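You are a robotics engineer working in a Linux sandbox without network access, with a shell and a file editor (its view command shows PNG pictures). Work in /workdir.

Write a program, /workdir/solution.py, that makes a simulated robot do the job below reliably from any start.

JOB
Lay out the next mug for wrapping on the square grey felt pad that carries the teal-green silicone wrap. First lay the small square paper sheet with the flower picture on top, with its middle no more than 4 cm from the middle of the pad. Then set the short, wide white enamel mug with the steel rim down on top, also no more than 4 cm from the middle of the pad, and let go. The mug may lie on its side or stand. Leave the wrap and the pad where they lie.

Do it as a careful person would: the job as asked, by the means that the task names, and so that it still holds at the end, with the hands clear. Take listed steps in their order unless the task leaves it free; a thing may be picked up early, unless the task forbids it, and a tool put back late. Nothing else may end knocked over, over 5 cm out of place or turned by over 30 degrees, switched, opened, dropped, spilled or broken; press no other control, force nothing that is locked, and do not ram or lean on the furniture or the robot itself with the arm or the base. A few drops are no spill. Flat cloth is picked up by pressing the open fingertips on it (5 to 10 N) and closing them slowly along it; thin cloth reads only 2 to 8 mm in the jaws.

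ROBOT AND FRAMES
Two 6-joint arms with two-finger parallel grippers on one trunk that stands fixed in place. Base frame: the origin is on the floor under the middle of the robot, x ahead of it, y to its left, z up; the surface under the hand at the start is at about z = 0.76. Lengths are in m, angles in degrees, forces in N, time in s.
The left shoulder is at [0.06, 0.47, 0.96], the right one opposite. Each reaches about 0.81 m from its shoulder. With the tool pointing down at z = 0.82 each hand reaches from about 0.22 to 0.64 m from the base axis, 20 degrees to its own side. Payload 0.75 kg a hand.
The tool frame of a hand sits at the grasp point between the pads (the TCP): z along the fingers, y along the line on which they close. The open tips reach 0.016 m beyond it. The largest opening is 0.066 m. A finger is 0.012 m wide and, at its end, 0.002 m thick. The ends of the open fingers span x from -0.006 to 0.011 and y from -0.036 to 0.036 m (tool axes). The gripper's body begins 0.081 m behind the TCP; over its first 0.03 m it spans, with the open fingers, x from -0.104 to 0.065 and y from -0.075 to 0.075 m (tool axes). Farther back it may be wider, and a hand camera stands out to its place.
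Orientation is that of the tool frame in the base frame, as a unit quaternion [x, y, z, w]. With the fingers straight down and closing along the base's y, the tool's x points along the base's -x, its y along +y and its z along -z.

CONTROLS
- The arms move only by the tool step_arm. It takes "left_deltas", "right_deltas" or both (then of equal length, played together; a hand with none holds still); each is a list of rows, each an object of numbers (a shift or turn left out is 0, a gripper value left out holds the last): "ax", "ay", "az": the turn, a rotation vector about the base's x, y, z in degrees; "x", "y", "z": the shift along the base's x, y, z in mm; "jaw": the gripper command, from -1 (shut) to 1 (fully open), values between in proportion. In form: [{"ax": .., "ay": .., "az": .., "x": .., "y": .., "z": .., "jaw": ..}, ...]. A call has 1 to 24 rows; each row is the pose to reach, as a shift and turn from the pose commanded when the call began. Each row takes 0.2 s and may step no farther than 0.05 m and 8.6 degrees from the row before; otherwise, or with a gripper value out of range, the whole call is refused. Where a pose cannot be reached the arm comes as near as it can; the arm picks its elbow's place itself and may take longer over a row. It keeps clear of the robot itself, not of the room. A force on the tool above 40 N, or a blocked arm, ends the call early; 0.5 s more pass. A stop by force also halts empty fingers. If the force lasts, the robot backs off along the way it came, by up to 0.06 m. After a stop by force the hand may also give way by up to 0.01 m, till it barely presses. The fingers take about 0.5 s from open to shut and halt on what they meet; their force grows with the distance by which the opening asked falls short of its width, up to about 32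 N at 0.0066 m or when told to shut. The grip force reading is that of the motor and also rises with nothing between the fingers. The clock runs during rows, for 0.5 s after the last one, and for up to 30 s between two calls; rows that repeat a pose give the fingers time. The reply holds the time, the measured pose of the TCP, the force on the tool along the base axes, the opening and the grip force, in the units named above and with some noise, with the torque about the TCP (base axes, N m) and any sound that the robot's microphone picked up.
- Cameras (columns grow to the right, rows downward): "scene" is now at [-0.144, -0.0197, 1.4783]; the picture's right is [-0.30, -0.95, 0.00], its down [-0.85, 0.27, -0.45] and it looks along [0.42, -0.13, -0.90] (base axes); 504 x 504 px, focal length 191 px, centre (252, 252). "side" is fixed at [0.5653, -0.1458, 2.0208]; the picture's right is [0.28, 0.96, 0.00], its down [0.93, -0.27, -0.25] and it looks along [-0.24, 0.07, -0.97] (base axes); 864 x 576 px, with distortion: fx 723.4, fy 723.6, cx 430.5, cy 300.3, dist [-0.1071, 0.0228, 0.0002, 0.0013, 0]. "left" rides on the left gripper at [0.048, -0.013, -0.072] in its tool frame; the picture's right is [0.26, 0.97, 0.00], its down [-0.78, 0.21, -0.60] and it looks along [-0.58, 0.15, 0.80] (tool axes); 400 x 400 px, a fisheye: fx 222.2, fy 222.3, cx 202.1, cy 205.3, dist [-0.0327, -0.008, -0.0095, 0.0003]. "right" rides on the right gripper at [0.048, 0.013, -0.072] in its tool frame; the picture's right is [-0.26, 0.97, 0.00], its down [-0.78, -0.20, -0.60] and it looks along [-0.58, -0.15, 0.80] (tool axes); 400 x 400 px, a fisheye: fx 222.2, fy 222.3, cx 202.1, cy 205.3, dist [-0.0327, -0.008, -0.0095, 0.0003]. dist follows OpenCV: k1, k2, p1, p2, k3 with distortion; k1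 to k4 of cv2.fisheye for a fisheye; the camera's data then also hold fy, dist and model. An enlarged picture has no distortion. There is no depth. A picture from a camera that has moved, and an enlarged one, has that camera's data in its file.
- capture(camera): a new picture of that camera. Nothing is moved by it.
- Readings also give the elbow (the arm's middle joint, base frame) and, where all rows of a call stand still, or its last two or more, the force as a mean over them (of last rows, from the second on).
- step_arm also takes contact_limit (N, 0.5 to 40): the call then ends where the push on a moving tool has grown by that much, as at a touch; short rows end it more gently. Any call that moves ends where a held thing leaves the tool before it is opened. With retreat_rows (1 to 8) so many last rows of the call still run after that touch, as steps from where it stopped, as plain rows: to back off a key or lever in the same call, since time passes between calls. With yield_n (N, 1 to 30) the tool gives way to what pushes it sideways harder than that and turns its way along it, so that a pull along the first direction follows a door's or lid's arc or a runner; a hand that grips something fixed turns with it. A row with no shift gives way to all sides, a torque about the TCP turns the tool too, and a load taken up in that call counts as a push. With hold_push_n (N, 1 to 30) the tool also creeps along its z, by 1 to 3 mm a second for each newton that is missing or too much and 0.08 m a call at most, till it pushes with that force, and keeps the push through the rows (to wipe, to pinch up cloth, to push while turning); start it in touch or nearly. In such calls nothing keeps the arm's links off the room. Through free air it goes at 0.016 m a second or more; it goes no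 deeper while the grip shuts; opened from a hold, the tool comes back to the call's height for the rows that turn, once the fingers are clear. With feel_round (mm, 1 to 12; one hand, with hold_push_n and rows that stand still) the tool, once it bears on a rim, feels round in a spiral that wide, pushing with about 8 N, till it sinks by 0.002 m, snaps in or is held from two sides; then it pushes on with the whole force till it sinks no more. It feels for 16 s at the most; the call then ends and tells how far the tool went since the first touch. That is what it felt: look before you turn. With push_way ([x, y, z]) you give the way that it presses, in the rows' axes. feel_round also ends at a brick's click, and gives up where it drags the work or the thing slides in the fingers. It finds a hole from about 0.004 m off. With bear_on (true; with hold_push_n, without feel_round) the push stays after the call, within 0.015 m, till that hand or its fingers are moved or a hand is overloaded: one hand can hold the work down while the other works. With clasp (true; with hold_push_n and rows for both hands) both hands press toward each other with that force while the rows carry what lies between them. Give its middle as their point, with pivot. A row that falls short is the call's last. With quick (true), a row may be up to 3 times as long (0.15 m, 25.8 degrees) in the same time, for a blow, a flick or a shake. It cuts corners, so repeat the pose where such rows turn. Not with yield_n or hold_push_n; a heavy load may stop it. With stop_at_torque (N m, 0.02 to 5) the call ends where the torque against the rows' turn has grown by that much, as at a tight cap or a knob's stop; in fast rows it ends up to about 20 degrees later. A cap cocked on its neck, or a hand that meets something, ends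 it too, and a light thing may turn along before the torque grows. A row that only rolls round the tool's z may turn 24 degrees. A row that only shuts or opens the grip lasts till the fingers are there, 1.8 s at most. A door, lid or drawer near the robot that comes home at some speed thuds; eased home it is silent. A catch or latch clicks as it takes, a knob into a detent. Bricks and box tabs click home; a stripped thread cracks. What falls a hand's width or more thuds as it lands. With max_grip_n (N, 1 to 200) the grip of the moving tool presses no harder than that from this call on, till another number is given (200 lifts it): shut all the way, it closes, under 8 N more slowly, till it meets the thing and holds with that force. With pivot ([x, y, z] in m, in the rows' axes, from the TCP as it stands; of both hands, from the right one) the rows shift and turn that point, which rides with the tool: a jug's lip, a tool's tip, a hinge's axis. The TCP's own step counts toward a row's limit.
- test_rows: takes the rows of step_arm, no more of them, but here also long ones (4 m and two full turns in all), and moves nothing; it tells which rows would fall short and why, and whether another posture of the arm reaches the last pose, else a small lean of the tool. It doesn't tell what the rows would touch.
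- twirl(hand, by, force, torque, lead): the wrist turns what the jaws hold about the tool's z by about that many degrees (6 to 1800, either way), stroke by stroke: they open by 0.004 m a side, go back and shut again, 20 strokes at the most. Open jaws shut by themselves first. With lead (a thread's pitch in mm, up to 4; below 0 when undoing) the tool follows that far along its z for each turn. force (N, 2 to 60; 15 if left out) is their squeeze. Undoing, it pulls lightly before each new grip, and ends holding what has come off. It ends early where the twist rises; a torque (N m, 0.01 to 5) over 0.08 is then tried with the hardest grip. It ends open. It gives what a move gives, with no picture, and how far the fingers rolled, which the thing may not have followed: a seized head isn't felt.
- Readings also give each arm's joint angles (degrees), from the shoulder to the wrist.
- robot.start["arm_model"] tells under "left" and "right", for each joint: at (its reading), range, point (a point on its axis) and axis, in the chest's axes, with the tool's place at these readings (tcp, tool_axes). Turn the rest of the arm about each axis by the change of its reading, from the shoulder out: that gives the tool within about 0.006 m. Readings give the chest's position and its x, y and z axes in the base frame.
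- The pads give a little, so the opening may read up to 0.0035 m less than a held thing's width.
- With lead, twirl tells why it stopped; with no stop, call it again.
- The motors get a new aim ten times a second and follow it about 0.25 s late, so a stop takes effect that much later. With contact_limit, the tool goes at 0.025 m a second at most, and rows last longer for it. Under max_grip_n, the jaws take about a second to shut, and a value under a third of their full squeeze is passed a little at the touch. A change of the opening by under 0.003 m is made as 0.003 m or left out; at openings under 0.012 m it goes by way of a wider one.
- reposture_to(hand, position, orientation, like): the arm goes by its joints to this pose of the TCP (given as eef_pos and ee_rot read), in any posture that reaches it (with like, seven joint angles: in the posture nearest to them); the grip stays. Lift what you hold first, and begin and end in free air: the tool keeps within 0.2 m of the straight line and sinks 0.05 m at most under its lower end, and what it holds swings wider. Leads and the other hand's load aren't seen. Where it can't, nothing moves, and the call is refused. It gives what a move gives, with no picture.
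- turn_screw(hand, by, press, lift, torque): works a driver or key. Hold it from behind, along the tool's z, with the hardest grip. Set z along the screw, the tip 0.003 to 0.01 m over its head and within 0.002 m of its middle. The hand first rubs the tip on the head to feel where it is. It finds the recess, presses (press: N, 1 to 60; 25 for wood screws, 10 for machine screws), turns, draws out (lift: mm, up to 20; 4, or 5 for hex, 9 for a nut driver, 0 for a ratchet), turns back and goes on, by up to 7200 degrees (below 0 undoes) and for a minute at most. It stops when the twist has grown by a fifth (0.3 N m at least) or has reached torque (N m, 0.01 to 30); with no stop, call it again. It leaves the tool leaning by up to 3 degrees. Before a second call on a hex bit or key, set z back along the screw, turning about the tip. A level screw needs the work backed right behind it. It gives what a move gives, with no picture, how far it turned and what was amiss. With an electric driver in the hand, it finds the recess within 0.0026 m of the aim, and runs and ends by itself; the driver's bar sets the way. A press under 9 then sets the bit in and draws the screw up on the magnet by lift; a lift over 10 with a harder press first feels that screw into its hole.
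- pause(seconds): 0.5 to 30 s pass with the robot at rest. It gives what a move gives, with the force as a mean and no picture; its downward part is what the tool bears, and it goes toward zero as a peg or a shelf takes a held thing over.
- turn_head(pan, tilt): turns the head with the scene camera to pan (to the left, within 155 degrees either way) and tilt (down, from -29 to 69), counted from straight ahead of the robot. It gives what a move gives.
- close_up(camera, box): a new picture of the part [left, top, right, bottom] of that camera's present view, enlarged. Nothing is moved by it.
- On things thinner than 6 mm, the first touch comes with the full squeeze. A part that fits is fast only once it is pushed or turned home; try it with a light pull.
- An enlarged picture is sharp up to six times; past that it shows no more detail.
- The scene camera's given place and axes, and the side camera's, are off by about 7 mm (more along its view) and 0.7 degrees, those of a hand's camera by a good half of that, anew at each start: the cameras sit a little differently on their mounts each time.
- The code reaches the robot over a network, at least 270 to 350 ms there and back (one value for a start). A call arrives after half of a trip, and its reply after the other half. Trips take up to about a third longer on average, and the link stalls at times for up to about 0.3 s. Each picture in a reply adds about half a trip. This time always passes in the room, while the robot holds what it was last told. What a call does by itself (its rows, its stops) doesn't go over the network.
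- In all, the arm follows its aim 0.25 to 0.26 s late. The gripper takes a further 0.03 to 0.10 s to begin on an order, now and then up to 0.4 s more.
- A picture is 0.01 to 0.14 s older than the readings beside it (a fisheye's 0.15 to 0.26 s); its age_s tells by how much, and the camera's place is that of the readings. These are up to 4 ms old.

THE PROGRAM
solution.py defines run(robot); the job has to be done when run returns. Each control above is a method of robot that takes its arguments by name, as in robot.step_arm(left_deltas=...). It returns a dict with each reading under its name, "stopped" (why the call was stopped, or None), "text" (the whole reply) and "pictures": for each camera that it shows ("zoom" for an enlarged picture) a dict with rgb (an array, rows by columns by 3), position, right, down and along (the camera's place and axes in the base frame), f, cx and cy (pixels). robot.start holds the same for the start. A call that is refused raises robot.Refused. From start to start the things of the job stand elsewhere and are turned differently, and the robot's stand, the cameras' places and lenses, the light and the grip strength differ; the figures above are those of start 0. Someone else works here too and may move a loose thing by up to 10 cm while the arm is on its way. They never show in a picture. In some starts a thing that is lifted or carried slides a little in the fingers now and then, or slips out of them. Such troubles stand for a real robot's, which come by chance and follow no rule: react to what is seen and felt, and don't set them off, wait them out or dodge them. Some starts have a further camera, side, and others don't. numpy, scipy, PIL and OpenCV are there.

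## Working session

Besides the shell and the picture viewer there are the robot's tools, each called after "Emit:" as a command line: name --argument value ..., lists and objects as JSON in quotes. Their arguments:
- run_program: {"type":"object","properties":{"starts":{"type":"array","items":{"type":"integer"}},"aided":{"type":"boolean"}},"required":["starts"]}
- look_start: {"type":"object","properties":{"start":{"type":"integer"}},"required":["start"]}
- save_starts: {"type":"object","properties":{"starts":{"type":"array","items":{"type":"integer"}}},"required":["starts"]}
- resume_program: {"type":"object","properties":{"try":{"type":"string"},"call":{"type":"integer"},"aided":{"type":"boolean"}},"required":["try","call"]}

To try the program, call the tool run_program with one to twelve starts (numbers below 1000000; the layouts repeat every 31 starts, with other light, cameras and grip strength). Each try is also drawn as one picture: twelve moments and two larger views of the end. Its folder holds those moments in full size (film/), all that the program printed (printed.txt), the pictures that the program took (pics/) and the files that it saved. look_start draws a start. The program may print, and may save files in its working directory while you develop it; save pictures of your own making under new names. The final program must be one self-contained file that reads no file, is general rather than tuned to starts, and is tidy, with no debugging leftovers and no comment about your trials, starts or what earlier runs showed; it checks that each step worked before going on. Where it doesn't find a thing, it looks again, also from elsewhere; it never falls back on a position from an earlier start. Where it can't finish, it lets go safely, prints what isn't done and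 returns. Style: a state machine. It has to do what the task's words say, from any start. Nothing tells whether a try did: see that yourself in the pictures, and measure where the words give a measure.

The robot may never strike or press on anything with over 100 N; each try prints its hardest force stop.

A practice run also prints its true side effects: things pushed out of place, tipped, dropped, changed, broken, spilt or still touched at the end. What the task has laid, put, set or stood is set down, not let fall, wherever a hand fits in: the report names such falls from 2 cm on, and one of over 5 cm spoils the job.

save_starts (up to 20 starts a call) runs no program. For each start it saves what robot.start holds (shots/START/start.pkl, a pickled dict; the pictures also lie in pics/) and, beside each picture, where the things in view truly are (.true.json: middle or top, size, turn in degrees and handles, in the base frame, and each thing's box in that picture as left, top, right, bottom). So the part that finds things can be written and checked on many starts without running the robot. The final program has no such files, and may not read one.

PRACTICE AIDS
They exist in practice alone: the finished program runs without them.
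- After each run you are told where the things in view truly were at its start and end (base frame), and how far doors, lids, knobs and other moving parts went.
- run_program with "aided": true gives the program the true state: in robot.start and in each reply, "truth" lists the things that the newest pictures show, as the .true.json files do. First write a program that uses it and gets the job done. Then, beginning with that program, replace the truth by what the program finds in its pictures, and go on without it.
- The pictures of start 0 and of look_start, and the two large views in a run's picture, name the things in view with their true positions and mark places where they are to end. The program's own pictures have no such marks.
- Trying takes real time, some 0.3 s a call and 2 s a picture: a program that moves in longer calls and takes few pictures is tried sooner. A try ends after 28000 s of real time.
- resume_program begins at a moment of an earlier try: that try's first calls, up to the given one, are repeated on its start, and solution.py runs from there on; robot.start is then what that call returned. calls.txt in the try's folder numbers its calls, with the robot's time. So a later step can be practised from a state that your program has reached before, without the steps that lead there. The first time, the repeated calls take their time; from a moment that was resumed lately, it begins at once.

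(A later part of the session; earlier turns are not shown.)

```bash
cd /workdir && cat src/b_robot.py
```

```text
class Setback(Exception):
    """A step did not work; the job goes on from a new survey."""


class Slipped(Setback):
    """What the hand held has left its fingers."""


def pointing_down(yaw):
    return Rot.from_euler("z", yaw, degrees=True) * Rot.from_quat([0, 1, 0, 0])


def tipped(outward, degrees):
    """The turn that lowers the outward finger and swings the fingertips the other way."""
    return Rot.from_rotvec(np.cross(UP, outward) * degrees, degrees=True)


def jaw_for(opening):
    return float(np.clip(2 * opening / FULL_OPENING - 1, -1, 1))


class Link:
    """The robot and its newest readings."""

    def __init__(self, robot):
        self.robot = robot
        self.readings = dict(robot.start)

    def call(self, control, **arguments):
        try:
            reply = getattr(self.robot, control)(**arguments)
        except self.robot.Refused as refusal:
            raise Setback(f"{control} was refused: {refusal}") from refusal
        self.readings.update(reply)
        return reply

    def picture(self, camera):
        return self.call("capture", camera=camera)["pictures"][camera]


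class Head:
    def __init__(self, link):
        self.link = link
        self.angles = self.overview = None

    def turn(self, pan, tilt):
        if self.angles != (pan, tilt):
            self.link.call("turn_head", pan=pan, tilt=tilt)
            self.angles, self.overview = (pan, tilt), self.link.picture("scene")

    def view(self, mid, half):
        """An enlarged picture of the level disc round mid."""
        size = min(self.overview["rgb"].shape[:2])
        pixels = project(self.overview, mid + half * heading(np.arange(0, 360, 30.0)))
        width = int(np.clip(np.ptp(pixels, axis=0).max(), 16, size))
        left, top = (int(v) for v in np.clip((pixels.min(0) + pixels.max(0) - width) / 2, 0, size - width))
        box = [left, top, left + width, top + width]
        return self.link.call("close_up", camera="scene", box=box)["pictures"]["zoom"]


class Arm:
    """Moves the fingertips. Its readings are corrected by what its camera last saw of the work."""

    def __init__(self, link, side):
        self.link, self.side = link, side
        self.sign = 1 if side == "left" else -1
        chest = link.readings["chest position"], np.array(link.readings["chest axes"])
        self.shoulder = chest[0] + np.array(link.readings["arm_model"][side]["point"][1]) @ chest[1]
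        self.finger_sightings = []
        self.forget_correction()

    def forget_correction(self):
        self.shift_error, self.turn_error = np.zeros(3), Rot.identity()

    @property
    def read_pose(self):
        readings = self.link.readings
        return np.array(readings[self.side + "_eef_pos"]), Rot.from_quat(readings[self.side + "_ee_rot"])

    @property
    def rot(self):
        return self.turn_error * self.read_pose[1]

    @property
    def tip(self):
        return self.read_pose[0] + self.shift_error + self.rot.apply(FINGER_END)

    @property
    def opening(self):
        return self.link.readings[self.side + "_opening"]

    @property
    def mount_error(self):
        """How far the fingers are from where the camera's data put them."""
        return self.rot.apply(np.median(self.finger_sightings or [np.zeros(3)], axis=0))

    def azimuth(self, place):
        return bearing(place - self.shoulder)

    def picture(self):
        cam = self.link.picture(self.side)
        if self.opening > FULL_OPENING - 0.001:
            offset = fingers_offset(cam, *self.read_pose)
            if offset is not None:
                self.finger_sightings.append(offset)
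        return cam

    def correct(self, cam, pose):
        """Take over the shift and turn by which this picture's camera was found to be off."""
        tcp, rot = self.read_pose
        self.turn_error = Rot.from_rotvec(pose[3:])
        seen = cam["position"] + pose[:3] + self.turn_error.apply(tcp - cam["position"])
        self.shift_error = seen + self.mount_error - tcp

    def rows(self, rows, **options):
        reply = self.link.call("step_arm", **{self.side + "_deltas": rows}, **options)
        if reply["stopped"]:
            raise (Slipped if "left the tool" in reply["stopped"] else Setback)(reply["stopped"])

    def shift(self, shift, turn=(0, 0, 0), step=0.035, opening=None):
        count = max(1.0, np.linalg.norm(shift) / step, np.linalg.norm(turn) / 7)
        calls = int(np.ceil(count / 24))
        count = int(np.ceil(count / calls))
        each = np.concatenate([np.multiply(shift, 1000), turn]) / calls / count
        jaw = {} if opening is None else {"jaw": jaw_for(opening)}
        for _ in range(calls):
            self.rows([{**dict(zip(("x", "y", "z", "ax", "ay", "az"), (each * i).tolist())), **jaw}
                       for i in range(1, count + 1)])

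    def move(self, tip, rot=None, within=None, **options):
        """Go straight to the pose; with within, make up for what the soft joints leave undone."""
        rot = self.rot if rot is None else rot
        for _ in range(1 if within is None else 3):
            shift = tip - self.tip + self.rot.apply(FINGER_END) - rot.apply(FINGER_END)
            self.shift(shift, (rot * self.rot.inv()).as_rotvec(degrees=True), **options)
            if within is not None and np.linalg.norm(tip - self.tip) < within:
                break

    def rise(self, height, **options):
        if self.tip[2] < height - 0.005:
            self.move(at_height(self.tip, height), **options)

    def press(self, force, rows):
        self.rows([{"x": 0.0}] * rows, hold_push_n=force)

    def ease_jaws(self, opening, rows, **options):
        self.rows([{"jaw": jaw_for(w)} for w in np.linspace(self.opening, opening, rows + 1)[1:]], **options)

    def park(self):
        self.forget_correction()
        place = np.array([PARK[0], PARK[1] * self.sign, PARK[2]])
        if np.linalg.norm(self.tip - place) > 0.04:
            self.rise(TRAVEL_Z)
            self.move(place, pointing_down(0), opening=FULL_OPENING)


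class Job:
    """The state machine: each state is a method that returns the next one."""

    def __init__(self, robot):
        self.link = Link(robot)
        self.head = Head(self.link)
        self.arms = [Arm(self.link, "left"), Arm(self.link, "right")]
        self.pad = self.sheet = self.print = self.rim = None
        self.pinches = [0, 0, 0, 0]
        self.outward = self.depth = self.handle = self.mug_in_hand = None
        self.corner = self.mug_home = self.holding = None
        self.mug_taken = self.setting_aside = False
        self.surveys = 0
        self.undone = [SHEET_UNDONE, MUG_UNDONE]

    def run(self):
        state = self.survey
        while state is not None:
            try:
                state = state()
            except Setback as setback:
                print(f"{state.__name__}: {setback}")
                if isinstance(setback, Slipped):
                    self.holding = None
                state = self.survey if state == self.recover else self.recover
                if self.surveys >= MAX_SURVEYS:
                    break
        print("Not done: " + "; ".join(self.undone) if self.undone else "Done.")

    # ----- looking

    def nearest_arm(self, place):
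        return min(self.arms, key=lambda arm: apart(arm.shoulder, place))

    def in_work_area(self, place):
        return place[0] < WORK_DEPTH and apart(self.nearest_arm(place).shoulder, place) < 0.7

    def wide_views(self, sign):
        """Pictures of the table, this side first, from one viewpoint after another."""
        for pan, tilt in HEAD_ANGLES:
            self.head.turn(pan, tilt)
            for side in (sign, -sign):
                mid = np.array([0.42, 0.28 * side, TABLE_Z])
                yield self.head.view(mid, 0.36), mid
        self.head.turn(*HEAD_ANGLES[0])
        for arm in sorted(self.arms, key=lambda arm: -sign * arm.sign):
            mid = np.array([0.40, 0.22 * arm.sign, TABLE_Z])
            arm.move(at_height(mid, PARK[2]), pointing_down(0))
            cam = arm.picture()
            arm.park()
            yield cam, mid

    def look_at_pad(self, around):
        cam = self.head.view(around, 0.24)
        return find_pad(cam, around, 0.3, 0.002)

    def look_for_pad(self):
        pad = self.pad and self.look_at_pad(self.pad.mid)
        if pad:
            return pad
        for cam, mid in self.wide_views(1):
            rough = find_pad(cam, mid, 0.5, 0.004)
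            pad = rough and self.look_at_pad(rough.mid)
            if pad:
                return pad
        raise Setback("the pad is not to be seen")

    def ground(self, place):
        """Height of what lies under this place."""
        on_pad = np.abs((place - self.pad.mid)[:2] @ turn2(self.pad.yaw)).max() < PAD_SIDE / 2
        return WRAP_Z if on_pad else TABLE_Z

    def look_at_sheet(self, around):
        around = at_height(around, self.ground(around) + 0.001)
        cam = self.head.view(around, 0.1)
        if self.print is not None:
            return self.print.find(cam, around)
        sheet, self.print = learn_sheet(cam, around)
        return sheet

    def look_for_sheet(self):
        sheet = self.sheet and self.look_at_sheet(self.sheet.mid)
        if sheet:
            return sheet
        for cam, mid in self.wide_views(1):
            for spot in filter(self.in_work_area, flower_spots(cam, mid, 0.36)):
                sheet = self.look_at_sheet(spot)
                if sheet:
                    return sheet
        raise Setback("the sheet is not to be seen face up")

    def look_at_mug(self, around):
        around = at_height(around, self.ground(around) + MUG_HEIGHT)
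        cam = self.head.view(around, 0.1)
        for spot in rim_spots(cam, around, 0.11)[:1]:
            rim, radius, share = fit_rim(cam, spot)
            if share > 0.7 and abs(radius - RIM_RADIUS) < 0.0025:
                return rim
        return None

    def look_for_mug(self):
        rim = None if self.rim is None else self.look_at_mug(self.rim)
        if rim is not None:
            return rim
        for cam, mid in self.wide_views(-1):
            for spot in filter(self.in_work_area, rim_spots(cam, mid + MUG_HEIGHT * UP, 0.36)):
                rim = self.look_at_mug(spot)
                if rim is not None:
                    return rim
        raise Setback("the mug is not to be seen standing")

    def survey(self):
        """With the hands clear, see how things lie and choose what to do next."""
        self.surveys += 1
        for arm in self.arms:
            arm.park()
        self.head.turn(*HEAD_ANGLES[0])
        self.undone = [SHEET_UNDONE, MUG_UNDONE]
        self.pad = self.look_for_pad()
        if self.mug_taken:
            self.rim = self.look_for_mug()
        covered = self.mug_taken and apart(self.rim, self.pad.mid) < 0.13
        sheet = covered and sheet_under_mug(self.head.view(self.pad.mid, 0.22), self.pad, self.rim, self.sheet.mid)
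        self.sheet = sheet or self.look_for_sheet()
        sheet_off = apart(self.sheet.mid, self.pad.mid)
        mug_off = max(apart(self.rim + along * heading(self.handle), self.pad.mid)
                      for along in (0, HANDLE_LENGTH / 2)) if covered else np.inf
        self.undone = [text for text, off in zip(self.undone, (sheet_off, mug_off)) if off > ALLOWED]
        if max(sheet_off, mug_off) < GOOD_ENOUGH or self.surveys >= MAX_SURVEYS:
            return None
        self.setting_aside = sheet_off >= GOOD_ENOUGH
        if self.setting_aside and not covered:
            return self.approach_sheet
        if not self.mug_taken:
            self.rim = self.mug_home = self.look_for_mug()
        return self.approach_mug

    def recover(self):
        """Put down whatever is still held and draw the hand up."""
        arm, holding, self.holding = self.arm, self.holding, None
        if holding == "sheet":
            drop = max(arm.tip[2] - self.ground(arm.tip) - 0.01, 0)
            arm.shift(drop * (0.25 * self.outward - UP), step=0.01)
            arm.ease_jaws(0.024, 5)
        elif holding == "mug" and arm.opening > EMPTY_OPENING:
            self.stand_mug()
        arm.rise(TRAVEL_Z, step=0.02)
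        return self.survey

    # ----- the sheet

    def sight_sheet(self, tolerance):
        """Correct the hand's pose by the print; a jump means that the sheet was moved."""
        before = self.arm.tip
        cam = self.arm.picture()
        pose = self.print.correction(cam, self.sheet)
        if pose is None:
            raise Setback("the hand's camera does not see the sheet where it lay")
        self.arm.correct(cam, pose)
        if apart(self.arm.tip, before) > tolerance:
            raise Setback("the sheet has moved")

    def hand_yaw(self, outward, place):
        """Of the two yaws that close the jaws along outward, the one easier for the wrist."""
        easy = self.arm.azimuth(place) + 30 * self.arm.sign
        return min((bearing(outward) + 90, bearing(outward) - 90), key=lambda yaw: abs(wrapped(yaw - easy)))

    def approach_sheet(self):
        arm = self.arm = self.nearest_arm(self.sheet.mid)
        arm.picture()
        ways = heading(self.sheet.yaw + 45 + 90 * np.arange(4))

        def cost(i):
            corner = self.sheet.mid + ways[i] * SHEET_REACH
            level = {self.ground(corner + ways[i] * d) for d in (-0.035, 0, 0.03)}
            return apart(arm.shoulder, corner) + 0.05 * self.pinches[i] + 0.2 * (len(level) - 1)

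        self.corner = min(range(4), key=cost)
        self.outward = ways[self.corner]
        yaw = self.hand_yaw(self.outward, self.sheet.mid)
        beside = self.sheet.mid + 0.085 * self.outward + 0.04 * heading(yaw)
        arm.move(beside + 0.07 * UP, pointing_down(yaw), opening=FULL_OPENING)
        self.sight_sheet(0.06)
        still = self.look_at_sheet(self.sheet.mid)
        if still and apart(still.mid, self.sheet.mid) > 0.004:
            raise Setback("the sheet has moved")
        return self.pinch_sheet

    def pinch_sheet(self):
        """One fingertip on the corner, the other just beyond it; closing gathers the corner up."""
        arm = self.arm
        self.depth = min(PINCH_DEPTH + 0.006 * self.pinches[self.corner], 0.030)
        span = self.depth + 0.008
        spot = self.sheet.mid + self.outward * (SHEET_REACH - self.depth + span / 2)
        rot = tipped(self.outward, 1.5) * pointing_down(self.hand_yaw(self.outward, self.sheet.mid))
        arm.move(spot + 0.025 * UP, rot)
        self.sight_sheet(0.015)
        arm.move(spot + 0.008 * UP, rot, opening=span)
        self.sight_sheet(0.01)
        arm.move(spot + 0.002 * UP, rot, step=0.003)
        arm.press(PINCH_FORCE, 8)
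        self.sight_sheet(0.01)
        self.pinches[self.corner] += 1
        self.holding = "sheet"
        arm.ease_jaws(0, 7, hold_push_n=PINCH_FORCE)
        return self.lift_sheet

    def lift_sheet(self):
        arm = self.arm
        upright = pointing_down(self.hand_yaw(self.outward, self.sheet.mid))
        arm.shift(0.05 * UP, step=0.01)
        arm.move(at_height(arm.tip, SHEET_CARRY_Z), tipped(self.outward, SHEET_LEAN) * upright, step=0.015)
        lying = self.look_at_sheet(self.sheet.mid)
        if lying:
            self.sheet = lying
            raise (Slipped if arm.opening < EMPTY_OPENING else Setback)("the sheet has stayed down")
        return self.lay_sheet

    def lay_sheet(self):
        """The far corner lands first; the hand then draws back as it sinks, so that the sheet lies flat."""
        arm = self.arm
        self.pad = self.look_at_pad(self.pad.mid) or self.pad
        outward = heading(arm.azimuth(self.pad.mid) + 180)
        rot = Rot.from_euler("z", bearing(outward) - bearing(self.outward), degrees=True) * arm.rot
        spot = self.pad.mid + outward * (SHEET_REACH - self.depth + 0.008)
        self.outward = outward
        arm.move(at_height(spot - 0.03 * outward, SHEET_CARRY_Z), rot, within=0.006, step=0.02)
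        self.sheet = Sheet(self.pad.mid, self.sheet.yaw)
        arm.move(spot + 0.008 * UP, rot, within=0.004, step=0.01)
        arm.ease_jaws(0.024, 5)
        self.holding = None
        arm.shift(0.06 * UP + 0.02 * outward, step=0.012)
        return self.survey

    # ----- the mug

    def sight_mug(self, tolerance):
        """Correct the hand's place by the rim; a jump means that the mug was moved."""
        before = self.arm.tip
        cam = self.arm.picture()
        seen = rim_from_hand(cam, self.rim - self.arm.shift_error)
        if seen is None:
            raise Setback("the hand's camera does not see the mug where it stood")
        self.arm.correct(cam, np.concatenate([self.rim - seen, np.zeros(3)]))
        if np.linalg.norm(self.arm.tip - before) > tolerance:
            raise Setback("the mug has moved")
        return cam, seen

    def check_hold(self):
        """See that the mug is in the jaws, and how it hangs there."""
        arm = self.arm
        if arm.opening < EMPTY_OPENING:
            raise Slipped("the mug is not in the jaws")
        cam = arm.picture()
        offset = arm.shift_error - arm.mount_error
        seen = rim_from_hand(cam, arm.tip + arm.rot.apply(self.mug_in_hand) - offset)
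        if seen is not None:
            self.mug_in_hand = arm.rot.inv().apply(seen + offset - arm.tip)

    def move_mug(self, foot, rot, **options):
        """Bring the middle of the mug's foot to this place."""
        self.rim = foot + MUG_HEIGHT * UP
        self.arm.move(self.rim - rot.apply(self.mug_in_hand), rot, **options)

    def approach_mug(self):
        arm = self.arm = self.nearest_arm((self.rim + self.pad.mid) / 2)
        arm.picture()
        scores = np.zeros(len(BEARINGS))
        for yaw, height in ((0, 0.06), (-50 * arm.sign, 0.08), (50 * arm.sign, 0.08)):
            arm.move(self.rim + 0.03 * heading(yaw) + height * UP, pointing_down(yaw), opening=FULL_OPENING)
            scores = np.maximum(scores, handle_scores(*self.sight_mug(0.04)))
            if scores.max() > 0.006:
                break
        self.handle = BEARINGS[scores.argmax()]
        return self.grip_mug

    def grip_mug(self):
        """One finger inside the wall, one outside, well away from the handle."""
        arm = self.arm
        free = [a for a in np.arange(0, 360, 5.0) if abs(wrapped(a - self.handle)) >= 60]
        self.outward = heading(min(free, key=lambda a: abs(wrapped(a - arm.azimuth(self.pad.mid) - 180))))
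        rot = pointing_down(self.hand_yaw(self.outward, self.rim))
        spot = self.rim + self.outward * (RIM_RADIUS - 0.001)
        arm.move(spot + 0.04 * UP, rot)
        self.sight_mug(0.02)
        arm.move(spot + 0.012 * UP, rot, within=0.003)
        self.sight_mug(0.012)
        arm.move(spot - (GRIP_DEPTH - 0.004) * UP, rot, step=0.01, opening=0.05)
        self.sight_mug(0.012)
        arm.move(spot - GRIP_DEPTH * UP, rot, within=0.002)
        self.mug_in_hand = arm.rot.inv().apply(self.rim - arm.tip)
        arm.ease_jaws(0, 6)
        self.holding, self.mug_taken = "mug", True
        return self.lift_mug

    def lift_mug(self):
        self.move_mug(at_height(self.rim, MUG_CARRY_Z), self.arm.rot, within=0.004, step=0.01)
        self.check_hold()
        return self.carry_mug

    def way_onto_pad(self, start):
        """A place at the pad's edge from which the way to its middle passes neither end of the wrap."""
        ways = [a for a in np.arange(0, 360, 5.0) if abs(np.sin(np.radians(a - self.pad.yaw))) > 0.66]
        gates = [gate for gate in self.pad.mid + 0.17 * heading(ways)
                 if gate[0] > 0.24 and apart(gate, self.arm.shoulder) < 0.58]
        return min(gates, key=lambda gate: apart(gate, start), default=start)

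    def carry_mug(self):
        arm = self.arm
        self.pad = self.look_at_pad(self.pad.mid) or self.pad
        turn = wrapped(arm.azimuth(self.pad.mid) + 180 - bearing(self.outward))
        rot = Rot.from_euler("z", turn, degrees=True) * arm.rot
        self.handle += turn
        if self.setting_aside:
            route = [self.way_onto_pad(self.mug_home), self.mug_home]
        else:
            route = [(self.pad.mid + self.sheet.mid) / 2 - HANDLE_LENGTH / 4 * heading(self.handle)]
            if apart(self.rim, self.pad.mid) > 0.12:
                route.insert(0, self.way_onto_pad(self.rim))
        for place in route:
            self.move_mug(at_height(place, MUG_CARRY_Z), rot, within=0.005, step=0.02)
            self.check_hold()
        return self.set_mug

    def stand_mug(self):
        """Lower the mug till it stands, then let go."""
        arm = self.arm
        rim = arm.tip + arm.rot.apply(self.mug_in_hand)
        self.move_mug(at_height(rim, self.ground(rim) + 0.005), arm.rot, step=0.005)
        for _ in range(3):
            height = arm.tip[2]
            arm.press(3, 6)
            if height - arm.tip[2] < 0.004:
                break
        arm.ease_jaws(0.035, 6)
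        self.holding = None

    def set_mug(self):
        self.stand_mug()
        self.arm.rise(self.rim[2] + 0.04, step=0.012)
        return self.survey


def run(robot):
    Job(robot).run()
```

```bash
cd /workdir && cat dev_tail.py dev_drop.py dv.py; ls runs; ls
```

```text
# ---- DEV LOGGING
import sys as _sys, time as _time, pickle as _pk
_T={}
_log=open('log.txt','w',buffering=1)
def _L(*a): print(*a,file=_log)
_r=lambda v,n=3:np.round(np.asarray(v,float),n).tolist()
_call=Link.call
def _c(self,control,**k):
    self.n=getattr(self,'n',0)+1
    rep=_call(self,control,**k)
    for t in (rep.get('truth') or {}).get('things',[]) if isinstance(rep.get('truth'),dict) else (rep.get('truth') or []): _T[t['name']]=t
    st=self.readings
    if control=='step_arm':
        h='left' if 'left_deltas' in k else 'right'; rows=k[h+'_deltas']
        _L(f'  {self.n} t{st["t"]} {h} n{len(rows)}',{a:round(b,1) for a,b in rows[-1].items() if abs(b)>0.05},{a:b for a,b in k.items() if 'deltas' not in a} or '','->',st[h+'_eef_pos'],'F',st[h+'_ft_force'],'op',st[h+'_opening'],st[h+'_finger_force'],rep['stopped'] or '',[l for l in rep['text'].split('\n') if 'sound' in l or 'hear' in l] or '')
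    elif control in('capture','close_up'):
        s=_T.get('coaster transfer sheet');m=_T.get('enamel mug');p=_T.get('pressing pad')
        _L(f'  {self.n} t{st["t"]} {control} {k.get("camera")}',*([] if not s else ['S',s['centre'],[round(q[2]*1000)-761 for q in s['own_corners']],s['lies_open']]),*([] if not m else ['M',m['centre'],m['yaw'],m['tilt']]),*([] if not p else ['P',p['centre']]))
        _pk.dump(({a:b for a,b in st.items() if a not in('pictures','arm_model')},dict(_T)),open(f'r{self.n:03d}.pkl','wb'))
    return rep
Link.call=_c
def _fmt(o):
    if isinstance(o,np.ndarray): return str(_r(o,4)) if o.size<10 else 'arr'
    if isinstance(o,(tuple,list)): return '('+', '.join(map(_fmt,o))+')'
    if isinstance(o,(float,np.floating)): return f'{o:.4f}'
    if isinstance(o,dict): return 'cam'
    return getattr(o,'__name__',None) or str(o)[:30]
def _trace(owner,name,post=None):
    fn=owner[name] if isinstance(owner,dict) else getattr(owner,name)
    def w(*a,**k):
        t=_time.time()
        try: o=fn(*a,**k)
        except Setback as e: _L('!!',name,e); raise
        _L('*',name,'->',_fmt(o),f'{_time.time()-t:.1f}s',post(*a) if post else ''); return o
    w.__name__=name
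    if isinstance(owner,dict): owner[name]=w
    else: setattr(owner,name,w)
for _n in ('find_pad','flower_spots','learn_sheet','rim_from_hand','sheet_under_mug','fingers_offset'): _trace(globals(),_n)
_trace(Print,'find')
_a=lambda j,*x:f'tip {_r(j.arm.tip,4)} err {_r(j.arm.shift_error,4)} {_r(j.arm.turn_error.as_rotvec(degrees=True),1)}'
_trace(Job,'sight_sheet',lambda j,*x:_a(j)+f' corner {SHEET_REACH-(j.arm.tip-j.sheet.mid)@j.outward+j.arm.opening/2:.4f} lat {(j.arm.tip-j.sheet.mid)@np.cross(UP,j.outward):.4f} roll {np.degrees(np.arcsin(j.arm.rot.apply([0,0,1])@-j.outward)):.1f}')
_trace(Job,'sight_mug',_a); _trace(Job,'check_hold',lambda j:str(_r(j.mug_in_hand,4)))
_hs=handle_scores
def handle_scores(c,r):
    s=_hs(c,r);_L('* handle_scores ->',BEARINGS[s.argmax()],round(1000*s.max(),1));return s
for _n in [n for n in vars(Job) if n.startswith(('look_at_mug','survey','recover','approach','pinch','lift','lay','grip','carry','set_'))]: _trace(Job,_n)

# ---- EXPERIMENT: let the sheet go in the first carry
import os as _os
def _claim(name,L):
    for i,e in enumerate(L):
        try: _os.mkdir(f'/workdir/claims/{name}_{i}'); print('EXP',e); return e
        except FileExistsError: pass
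_lay=Job.lay_sheet
def lay_sheet(self):
    if not getattr(self,'_dropped',0):
        self._dropped=1; f=_claim(NAME,FR); arm=self.arm
        goal=at_height(self.pad.mid+self.outward*0.03,SHEET_CARRY_Z)
        arm.move(arm.tip+(goal-arm.tip)*f,step=0.02); arm.ease_jaws(0.014,2)
        raise Slipped('dropped on purpose')
    return _lay(self)
Job.lay_sheet=lay_sheet
Job.approach_mug=lambda self:None
import json,glob,pickle,numpy as np,sys
from PIL import Image
from core import *
def cam(run,n):
    mine=sorted(glob.glob(f'runs/{run}/r[0-9]*.pkl')); theirs=[p for p in sorted(glob.glob(f'runs/{run}/pics/*.png')) if '/000_' not in p]
    f=theirs[mine.index(f'runs/{run}/r{n:03d}.pkl')]
    c=json.load(open(f[:-4]+'.json'))
    for k in('position','right','down','along'): c[k]=np.array(c[k])
    c['rgb']=np.array(Image.open(f).convert('RGB')); return c
def st(run,n): return pickle.load(open(f'runs/{run}/r{n:03d}.pkl','rb'))
def show(ims,cols,sz=400,labels=None):
    from mont import mont
    out=[]
    for a in ims:
        if isinstance(a,dict): a=a['rgb']
        if a.dtype!=np.uint8: a=(np.clip(a*(0.85 if a.ndim==3 else 1/max(a.max(),1e-9)),0,1)*255).astype(np.uint8)
        i=Image.fromarray(a).convert('RGB');k=sz/max(i.size);out.append(i.resize((int(i.size[0]*k),int(i.size[1]*k)),Image.LANCZOS))
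    mont(out,cols,'/tmp/m.png',labels or ['']*len(out))
003_start0
004_start0
005_start0
006_start0
006_start124
006_start155
006_start31
006_start62
006_start93
007_start0
007_start31
007_start62
007_start93
008_start38
008_start69
008_start7
009_start1
010_start2
011_start3
011_start4
011_start5
011_start6
011_start8
011_start9
012_start10
012_start11
012_start12
012_start13
__pycache__
base.py
build.sh
claims
core.py
dev_drop.py
dev_tail.py
dv.py
e1.py
e2.py
e3.py
geo.py
harness.py
lay.py
mont.py
mx.py
mz.py
pics
runs
shots
show.sh
solution.py
src
start0
t1.py
t2.py
th.py
tv1.py
vis.py
```

```bash
cd /workdir && for r in 009_start1 010_start2 011_start3 011_start4 011_start5 011_start6 011_start8 011_start9 012_start10 012_start11 012_start12 012_start13; do echo "== $r"; awk '/approach_sheet ->/{f=1} f{print} /pinch_sheet/{if(n++>=1)exit}' runs/$r/log.txt | grep -E "hold_push|sight_sheet" | tail -n 4 | cut -c1-260; done
```

```text
== 009_start1
* sight_sheet -> None 1.7s tip [0.3661, 0.2543, 0.7691] err [0.0142, 0.003, 0.004] [-0.3, -0.1, 0.4] corner 0.0225 lat 0.0030 roll 1.3
  17 t24.3 left n8 {} {'hold_push_n': 5} -> [0.3553, 0.2561, 0.7756] F [0.6, -2.5, 13.3] op 0.0302 0.8  
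* sight_sheet -> None 1.7s tip [0.3659, 0.2553, 0.764] err [0.0134, 0.0028, 0.0034] [-0.4, -0.2, 0.3] corner 0.0218 lat 0.0024 roll 1.5
  19 t32.7 left n7 {'jaw': -1.0} {'hold_push_n': 5} -> [0.3576, 0.255, 0.7759] F [-4.9, 1.9, 11.7] op 0.0017 5.9  
== 010_start2
* sight_sheet -> None 1.5s tip [0.3455, 0.1993, 0.7693] err [-0.0056, 0.0005, 0.0017] [1.6, 0.2, -0.9] corner 0.0233 lat 0.0035 roll 2.1
  17 t24.7 left n8 {} {'hold_push_n': 5} -> [0.3554, 0.2048, 0.7772] F [-12.3, 8.0, 10.0] op 0.0313 2.7  
* sight_sheet -> None 1.7s tip [0.3461, 0.2012, 0.7635] err [-0.0066, 0.0002, 0.0013] [1.4, 0.2, -0.3] corner 0.0232 lat 0.0017 roll 1.7
  19 t29.4 left n7 {'jaw': -1.0} {'hold_push_n': 5} -> [0.3606, 0.2019, 0.7773] F [-7.1, 6.1, 12.9] op 0.0015 20.8  
== 011_start3
* sight_sheet -> None 1.6s tip [0.3501, 0.242, 0.7668] err [-0.0025, -0.0097, 0.0026] [-1.7, 0.4, 2.9] corner 0.0224 lat 0.0014 roll 1.4
  17 t22.2 left n8 {} {'hold_push_n': 5} -> [0.3577, 0.2552, 0.7756] F [-10.0, 5.4, 12.1] op 0.0309 2.5  
* sight_sheet -> None 2.0s tip [0.3521, 0.2414, 0.7631] err [-0.0029, -0.01, 0.0025] [-1.8, 0.5, 3.3] corner 0.0249 lat 0.0006 roll 1.7
  19 t30.6 left n7 {'jaw': -1.0} {'hold_push_n': 5} -> [0.3622, 0.253, 0.776] F [-5.3, 3.3, 10.0] op 0.0017 5.1  
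== 011_start4
* sight_sheet -> None 1.9s tip [0.357, 0.2527, 0.7672] err [0.0038, 0.0024, 0.0014] [-1.4, 1.2, 6.9] corner 0.0217 lat 0.0017 roll 1.5
  17 t23.6 left n8 {} {'hold_push_n': 5} -> [0.3575, 0.2558, 0.7764] F [-1.4, 1.2, 11.6] op 0.0304 1.2  
* sight_sheet -> None 2.4s tip [0.3589, 0.2547, 0.7628] err [0.0041, 0.0025, 0.0014] [-1.5, 1.3, 6.9] corner 0.0219 lat -0.0010 roll 1.6
  19 t32.1 left n7 {'jaw': -1.0} {'hold_push_n': 5} -> [0.3592, 0.2549, 0.7763] F [0.3, 0.2, 10.3] op 0.0021 5.0  
== 011_start5
* sight_sheet -> None 1.7s tip [0.3442, 0.2558, 0.7706] err [-0.0095, 0.0084, 0.0012] [0.9, 0.7, -0.7] corner 0.0257 lat 0.0024 roll 2.0
  17 t24.1 left n8 {} {'hold_push_n': 5} -> [0.3577, 0.2527, 0.7771] F [1.1, -2.0, 7.7] op 0.0302 0.5  
* sight_sheet -> None 2.3s tip [0.3453, 0.2574, 0.7634] err [-0.0098, 0.0084, 0.0013] [0.8, 0.7, -0.7] corner 0.0256 lat 0.0005 roll 2.3
  19 t33.1 left n7 {'jaw': -1.0} {'hold_push_n': 5} -> [0.3587, 0.2519, 0.7771] F [1.2, -1.1, 10.3] op 0.0018 7.6  
== 011_start6
* sight_sheet -> None 2.5s tip [0.3954, 0.3152, 0.7671] err [-0.0097, 0.0138, 0.0018] [-0.8, 0.6, 2.0] corner 0.0243 lat 0.0005 roll 1.7
  17 t23.0 left n8 {} {'hold_push_n': 5} -> [0.4104, 0.3038, 0.7765] F [-0.4, -0.4, 10.0] op 0.0304 1.5  
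* sight_sheet -> None 2.5s tip [0.3984, 0.3142, 0.7631] err [-0.0096, 0.0141, 0.0016] [-0.9, 0.5, 2.0] corner 0.0275 lat -0.0007 roll 2.6
  19 t31.6 left n7 {'jaw': -1.0} {'hold_push_n': 5} -> [0.4118, 0.3035, 0.7761] F [-8.7, 3.2, 11.3] op 0.0018 2.7  
== 011_start8
* sight_sheet -> None 1.9s tip [0.3439, 0.2026, 0.7689] err [-0.0085, -0.0012, 0.0018] [0.2, -0.2, 0.5] corner 0.0223 lat 0.0033 roll 1.5
  17 t23.9 left n8 {} {'hold_push_n': 5} -> [0.3579, 0.2089, 0.7763] F [-8.4, 5.9, 10.8] op 0.031 2.9  
* sight_sheet -> None 2.3s tip [0.3458, 0.2042, 0.7629] err [-0.0095, -0.001, 0.0016] [-0.0, -0.2, 0.9] corner 0.0233 lat 0.0009 roll 1.7
  19 t27.9 left n7 {'jaw': -1.0} {'hold_push_n': 5} -> [0.3617, 0.2066, 0.7766] F [-2.0, 2.5, 0.9] op 0.0047 0.1 stopped in row 6 (left hand): the held thing left the tool; the commanded pose is now the measured one 
== 011_start9
* sight_sheet -> None 1.6s tip [0.3628, 0.2712, 0.767] err [0.0146, 0.0128, 0.0003] [3.2, -1.9, -0.2] corner 0.0180 lat 0.0035 roll 0.8
  17 t22.2 left n8 {} {'hold_push_n': 5} -> [0.3529, 0.2627, 0.7784] F [-12.9, 5.7, 12.3] op 0.031 3.4  
* sight_sheet -> None 2.5s tip [0.3622, 0.2726, 0.7635] err [0.0122, 0.0137, -0.0] [3.1, -1.7, 1.3] corner 0.0172 lat 0.0028 roll 0.9
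  19 t30.2 left n7 {'jaw': -1.0} {'hold_push_n': 5} -> [0.3585, 0.2615, 0.7786] F [-8.6, 4.5, 10.9] op 0.0013 17.2  
== 012_start10
* sight_sheet -> None 1.5s tip [0.3951, 0.2549, 0.77] err [-0.0092, 0.0053, 0.0015] [0.4, 0.5, 1.9] corner 0.0256 lat 0.0006 roll 2.2
  18 t24.0 left n8 {} {'hold_push_n': 5} -> [0.4062, 0.2542, 0.7772] F [-10.9, 6.7, 10.4] op 0.0307 2.0  
* sight_sheet -> None 1.9s tip [0.3936, 0.2559, 0.7636] err [-0.0099, 0.0055, 0.0014] [0.3, 0.6, 2.0] corner 0.0241 lat 0.0009 roll 1.8
  20 t27.9 left n7 {'jaw': -1.0} {'hold_push_n': 5} -> [0.4095, 0.2526, 0.7774] F [-1.8, 1.1, 0.6] op 0.0037 0.0 stopped in row 6 (left hand): the held thing left the tool; the commanded pose is now the measured one 
== 012_start11
* sight_sheet -> None 1.9s tip [0.3509, 0.307, 0.7664] err [0.0024, 0.0049, 0.0013] [0.2, 0.5, 2.7] corner 0.0188 lat 0.0034 roll 0.7
  18 t24.9 left n8 {} {'hold_push_n': 5} -> [0.3563, 0.3068, 0.7763] F [-6.3, 2.9, 10.3] op 0.0307 2.7  
* sight_sheet -> None 2.4s tip [0.3517, 0.3083, 0.763] err [-0.0019, 0.0052, 0.0016] [-0.0, 0.5, 3.3] corner 0.0188 lat 0.0018 roll 1.5
  20 t33.5 left n7 {'jaw': -1.0} {'hold_push_n': 5} -> [0.361, 0.3043, 0.7767] F [-0.7, -1.5, 9.7] op 0.0015 7.2  
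== 012_start12
* sight_sheet -> None 2.0s tip [0.3977, 0.31, 0.7685] err [-0.0076, 0.0161, 0.001] [0.1, 2.2, 0.2] corner 0.0277 lat 0.0025 roll 2.5
  18 t26.5 left n8 {} {'hold_push_n': 5} -> [0.4072, 0.3028, 0.7766] F [-0.4, -1.2, 10.4] op 0.0302 0.4  
* sight_sheet -> None 2.6s tip [0.3967, 0.315, 0.7631] err [-0.0078, 0.0158, 0.0015] [0.1, 2.3, 0.3] corner 0.0238 lat -0.0005 roll 1.7
  20 t30.8 left n7 {'jaw': -1.0} {'hold_push_n': 5} -> [0.409, 0.3024, 0.7769] F [1.9, -0.8, 3.0] op 0.0039 0.3 stopped in row 6 (left hand): the held thing left the tool; the commanded pose is now the measured one 
== 012_start13
* sight_sheet -> None 1.8s tip [0.4028, 0.1999, 0.7674] err [0.0016, -0.001, 0.001] [2.1, 0.0, -0.3] corner 0.0212 lat 0.0025 roll 1.0
  18 t25.6 left n8 {} {'hold_push_n': 5} -> [0.4076, 0.2056, 0.7776] F [-3.9, 1.4, 10.3] op 0.0303 1.3  
* sight_sheet -> None 1.9s tip [0.4061, 0.2006, 0.7633] err [0.0012, -0.0013, 0.0006] [1.9, 0.1, -0.0] corner 0.0234 lat -0.0001 roll 1.7
  20 t34.5 left n7 {'jaw': -1.0} {'hold_push_n': 5} -> [0.4107, 0.204, 0.7776] F [-1.1, 0.3, 10.2] op 0.0017 14.9  
```

```bash
cd /workdir && cat e1.py | head -60; echo ------; cat e2.py | head -80; echo -----; cat e3.py | head -100
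```

```text
def run(robot):
    b=B(robot); b.cams=dict(robot.start['pictures'])
    print(type(robot.start['truth']), list(b.truth))
    S=np.array(b.truth['coaster transfer sheet']['centre']); P=np.array(b.truth['pressing pad']['centre'])
    h='left'
    b.zoom('scene',P,0.45,'all')
    b.go(h,S+[0,0,0.12],down(0))
    b.cap('left')
    b.go(h,S+[0,0,0.04],down(0))
    b.cap('left'); b.zoom('scene',S,0.12)
    r=b.rel(h,[0,0,-0.045],step=0.004,contact_limit=5); b.log(h,'touch'); print(r['text']); print(list(r['pictures']))
    b.cap('left'); b.zoom('scene',S,0.12)
    r=b.rows(h,[dict(jaw=1)]*6,hold_push_n=7); b.log(h,'push'); print(r['text'])
    b.cap('left'); b.zoom('scene',S,0.12)
    r=b.rows(h,[dict(jaw=float(j)) for j in np.linspace(0.9,-1,16)]+[dict(jaw=-1)]*2,hold_push_n=7); b.log(h,'pinch'); print(r['text'])
    b.cap('left'); b.zoom('scene',S,0.12); print(b.truth['coaster transfer sheet'])
    b.rel(h,[0,0,0.08],step=0.01); b.log(h,'lift')
    b.cap('left'); b.zoom('scene',S+[0,0,0.04],0.12); print(b.truth['coaster transfer sheet'])
    b.go(h,[P[0],P[1],0.86],down(0),step=0.02)
    b.cap('left'); b.zoom('scene',P+[0,0,0.04],0.15); print(b.truth['coaster transfer sheet'])
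    r=b.rel(h,[0,0,-0.08],step=0.005,contact_limit=4); b.log(h,'touch')
    b.cap('left'); b.zoom('scene',P,0.15); print(b.truth['coaster transfer sheet'])
    b.rel(h,[0,0,0.005]);
    r=b.rows(h,[dict(jaw=float(j)) for j in np.linspace(-0.9,1,10)]); b.log(h,'open')
    b.cap('left'); b.zoom('scene',P,0.15); print(b.truth['coaster transfer sheet'])
    b.rel(h,[0,0,0.15],step=0.02)
    b.cap('left'); b.zoom('scene',P,0.15); print(b.truth['coaster transfer sheet'])
------
def jaw(w): return float(w/0.033-1)
def sh(b):
    t=b.truth['coaster transfer sheet']; print('   SHEET',t['centre'],t['own_corners'],t['top_z'],t['lies_open'])
def run(robot):
    b=B(robot); b.cams=dict(robot.start['pictures'])
    S=np.array(b.truth['coaster transfer sheet']['centre']); P=np.array(b.truth['pressing pad']['centre'])
    h='left'
    b.go('right',[0.35,-0.42,1.0],down(0),it=1)
    R=Rot.from_rotvec([-1.7,0.2,0],degrees=True)*down(11)
    b.go(h,S+[-0.004,-0.002,0.04],R)
    r=b.rel(h,[0,0,-0.045],step=0.004,contact_limit=4); b.log(h,'touch')
    r=b.rows(h,[dict(jaw=1)]*6,hold_push_n=6); b.log(h,'push')
    b.cap('left'); b.zoom('scene',S,0.09)
    w0=0.066
    for w in [0.058,0.05,0.04,0.03,0.02,0.013]:
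        r=b.rows(h,[dict(jaw=jaw(j)) for j in np.linspace(w0,w,4)[1:]],hold_push_n=6); b.log(h,f'pinch{w}');w0=w
        b.cap('left',str(w)); b.zoom('scene',S,0.09); sh(b)
    b.rel(h,[0,0,0.03],step=0.005); b.log(h,'lift')
    b.cap('left'); b.zoom('scene',S,0.09); sh(b)
    b.rows(h,[dict(jaw=1)]*3)
    b.cap('left'); b.zoom('scene',S,0.09); sh(b)
-----
def run(robot):
    b=B(robot); b.cams=dict(robot.start['pictures'])
    S=np.array(b.truth['coaster transfer sheet']['centre']); P=np.array(b.truth['pressing pad']['centre']); M=np.array(b.truth['enamel mug']['centre'])
    b.go('right',[0.35,-0.50,1.02],down(0),it=1)
    b.go('left',[0.35,0.50,1.02],down(0),it=1)
    b.zoom('side',S,0.09); b.zoom('scene',S,0.09); b.zoom('side',M,0.09); b.zoom('scene',M,0.09); b.zoom('scene',P,0.2)
    b.go('left',S+[0,0,0.15],down(0),it=1)
    for z in (0.09,0.05):
        b.go('left',S+[0,0,z],down(0),it=1)
        b.cap('left')
        r=robot.close_up(camera='left',box=[100,30,330,260]); b.save(r['pictures']['zoom'],'zleft'); print({k:v for k,v in r['pictures']['zoom'].items() if k!='rgb'})
    b.go('right',M+[0,0,0.18],down(0),it=1); b.cap('right')
    b.go('right',M+[0,0,0.11],down(0),it=1); b.cap('right')
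    import os; print(os.getcwd(), os.path.exists('/workdir/base.py'))
```

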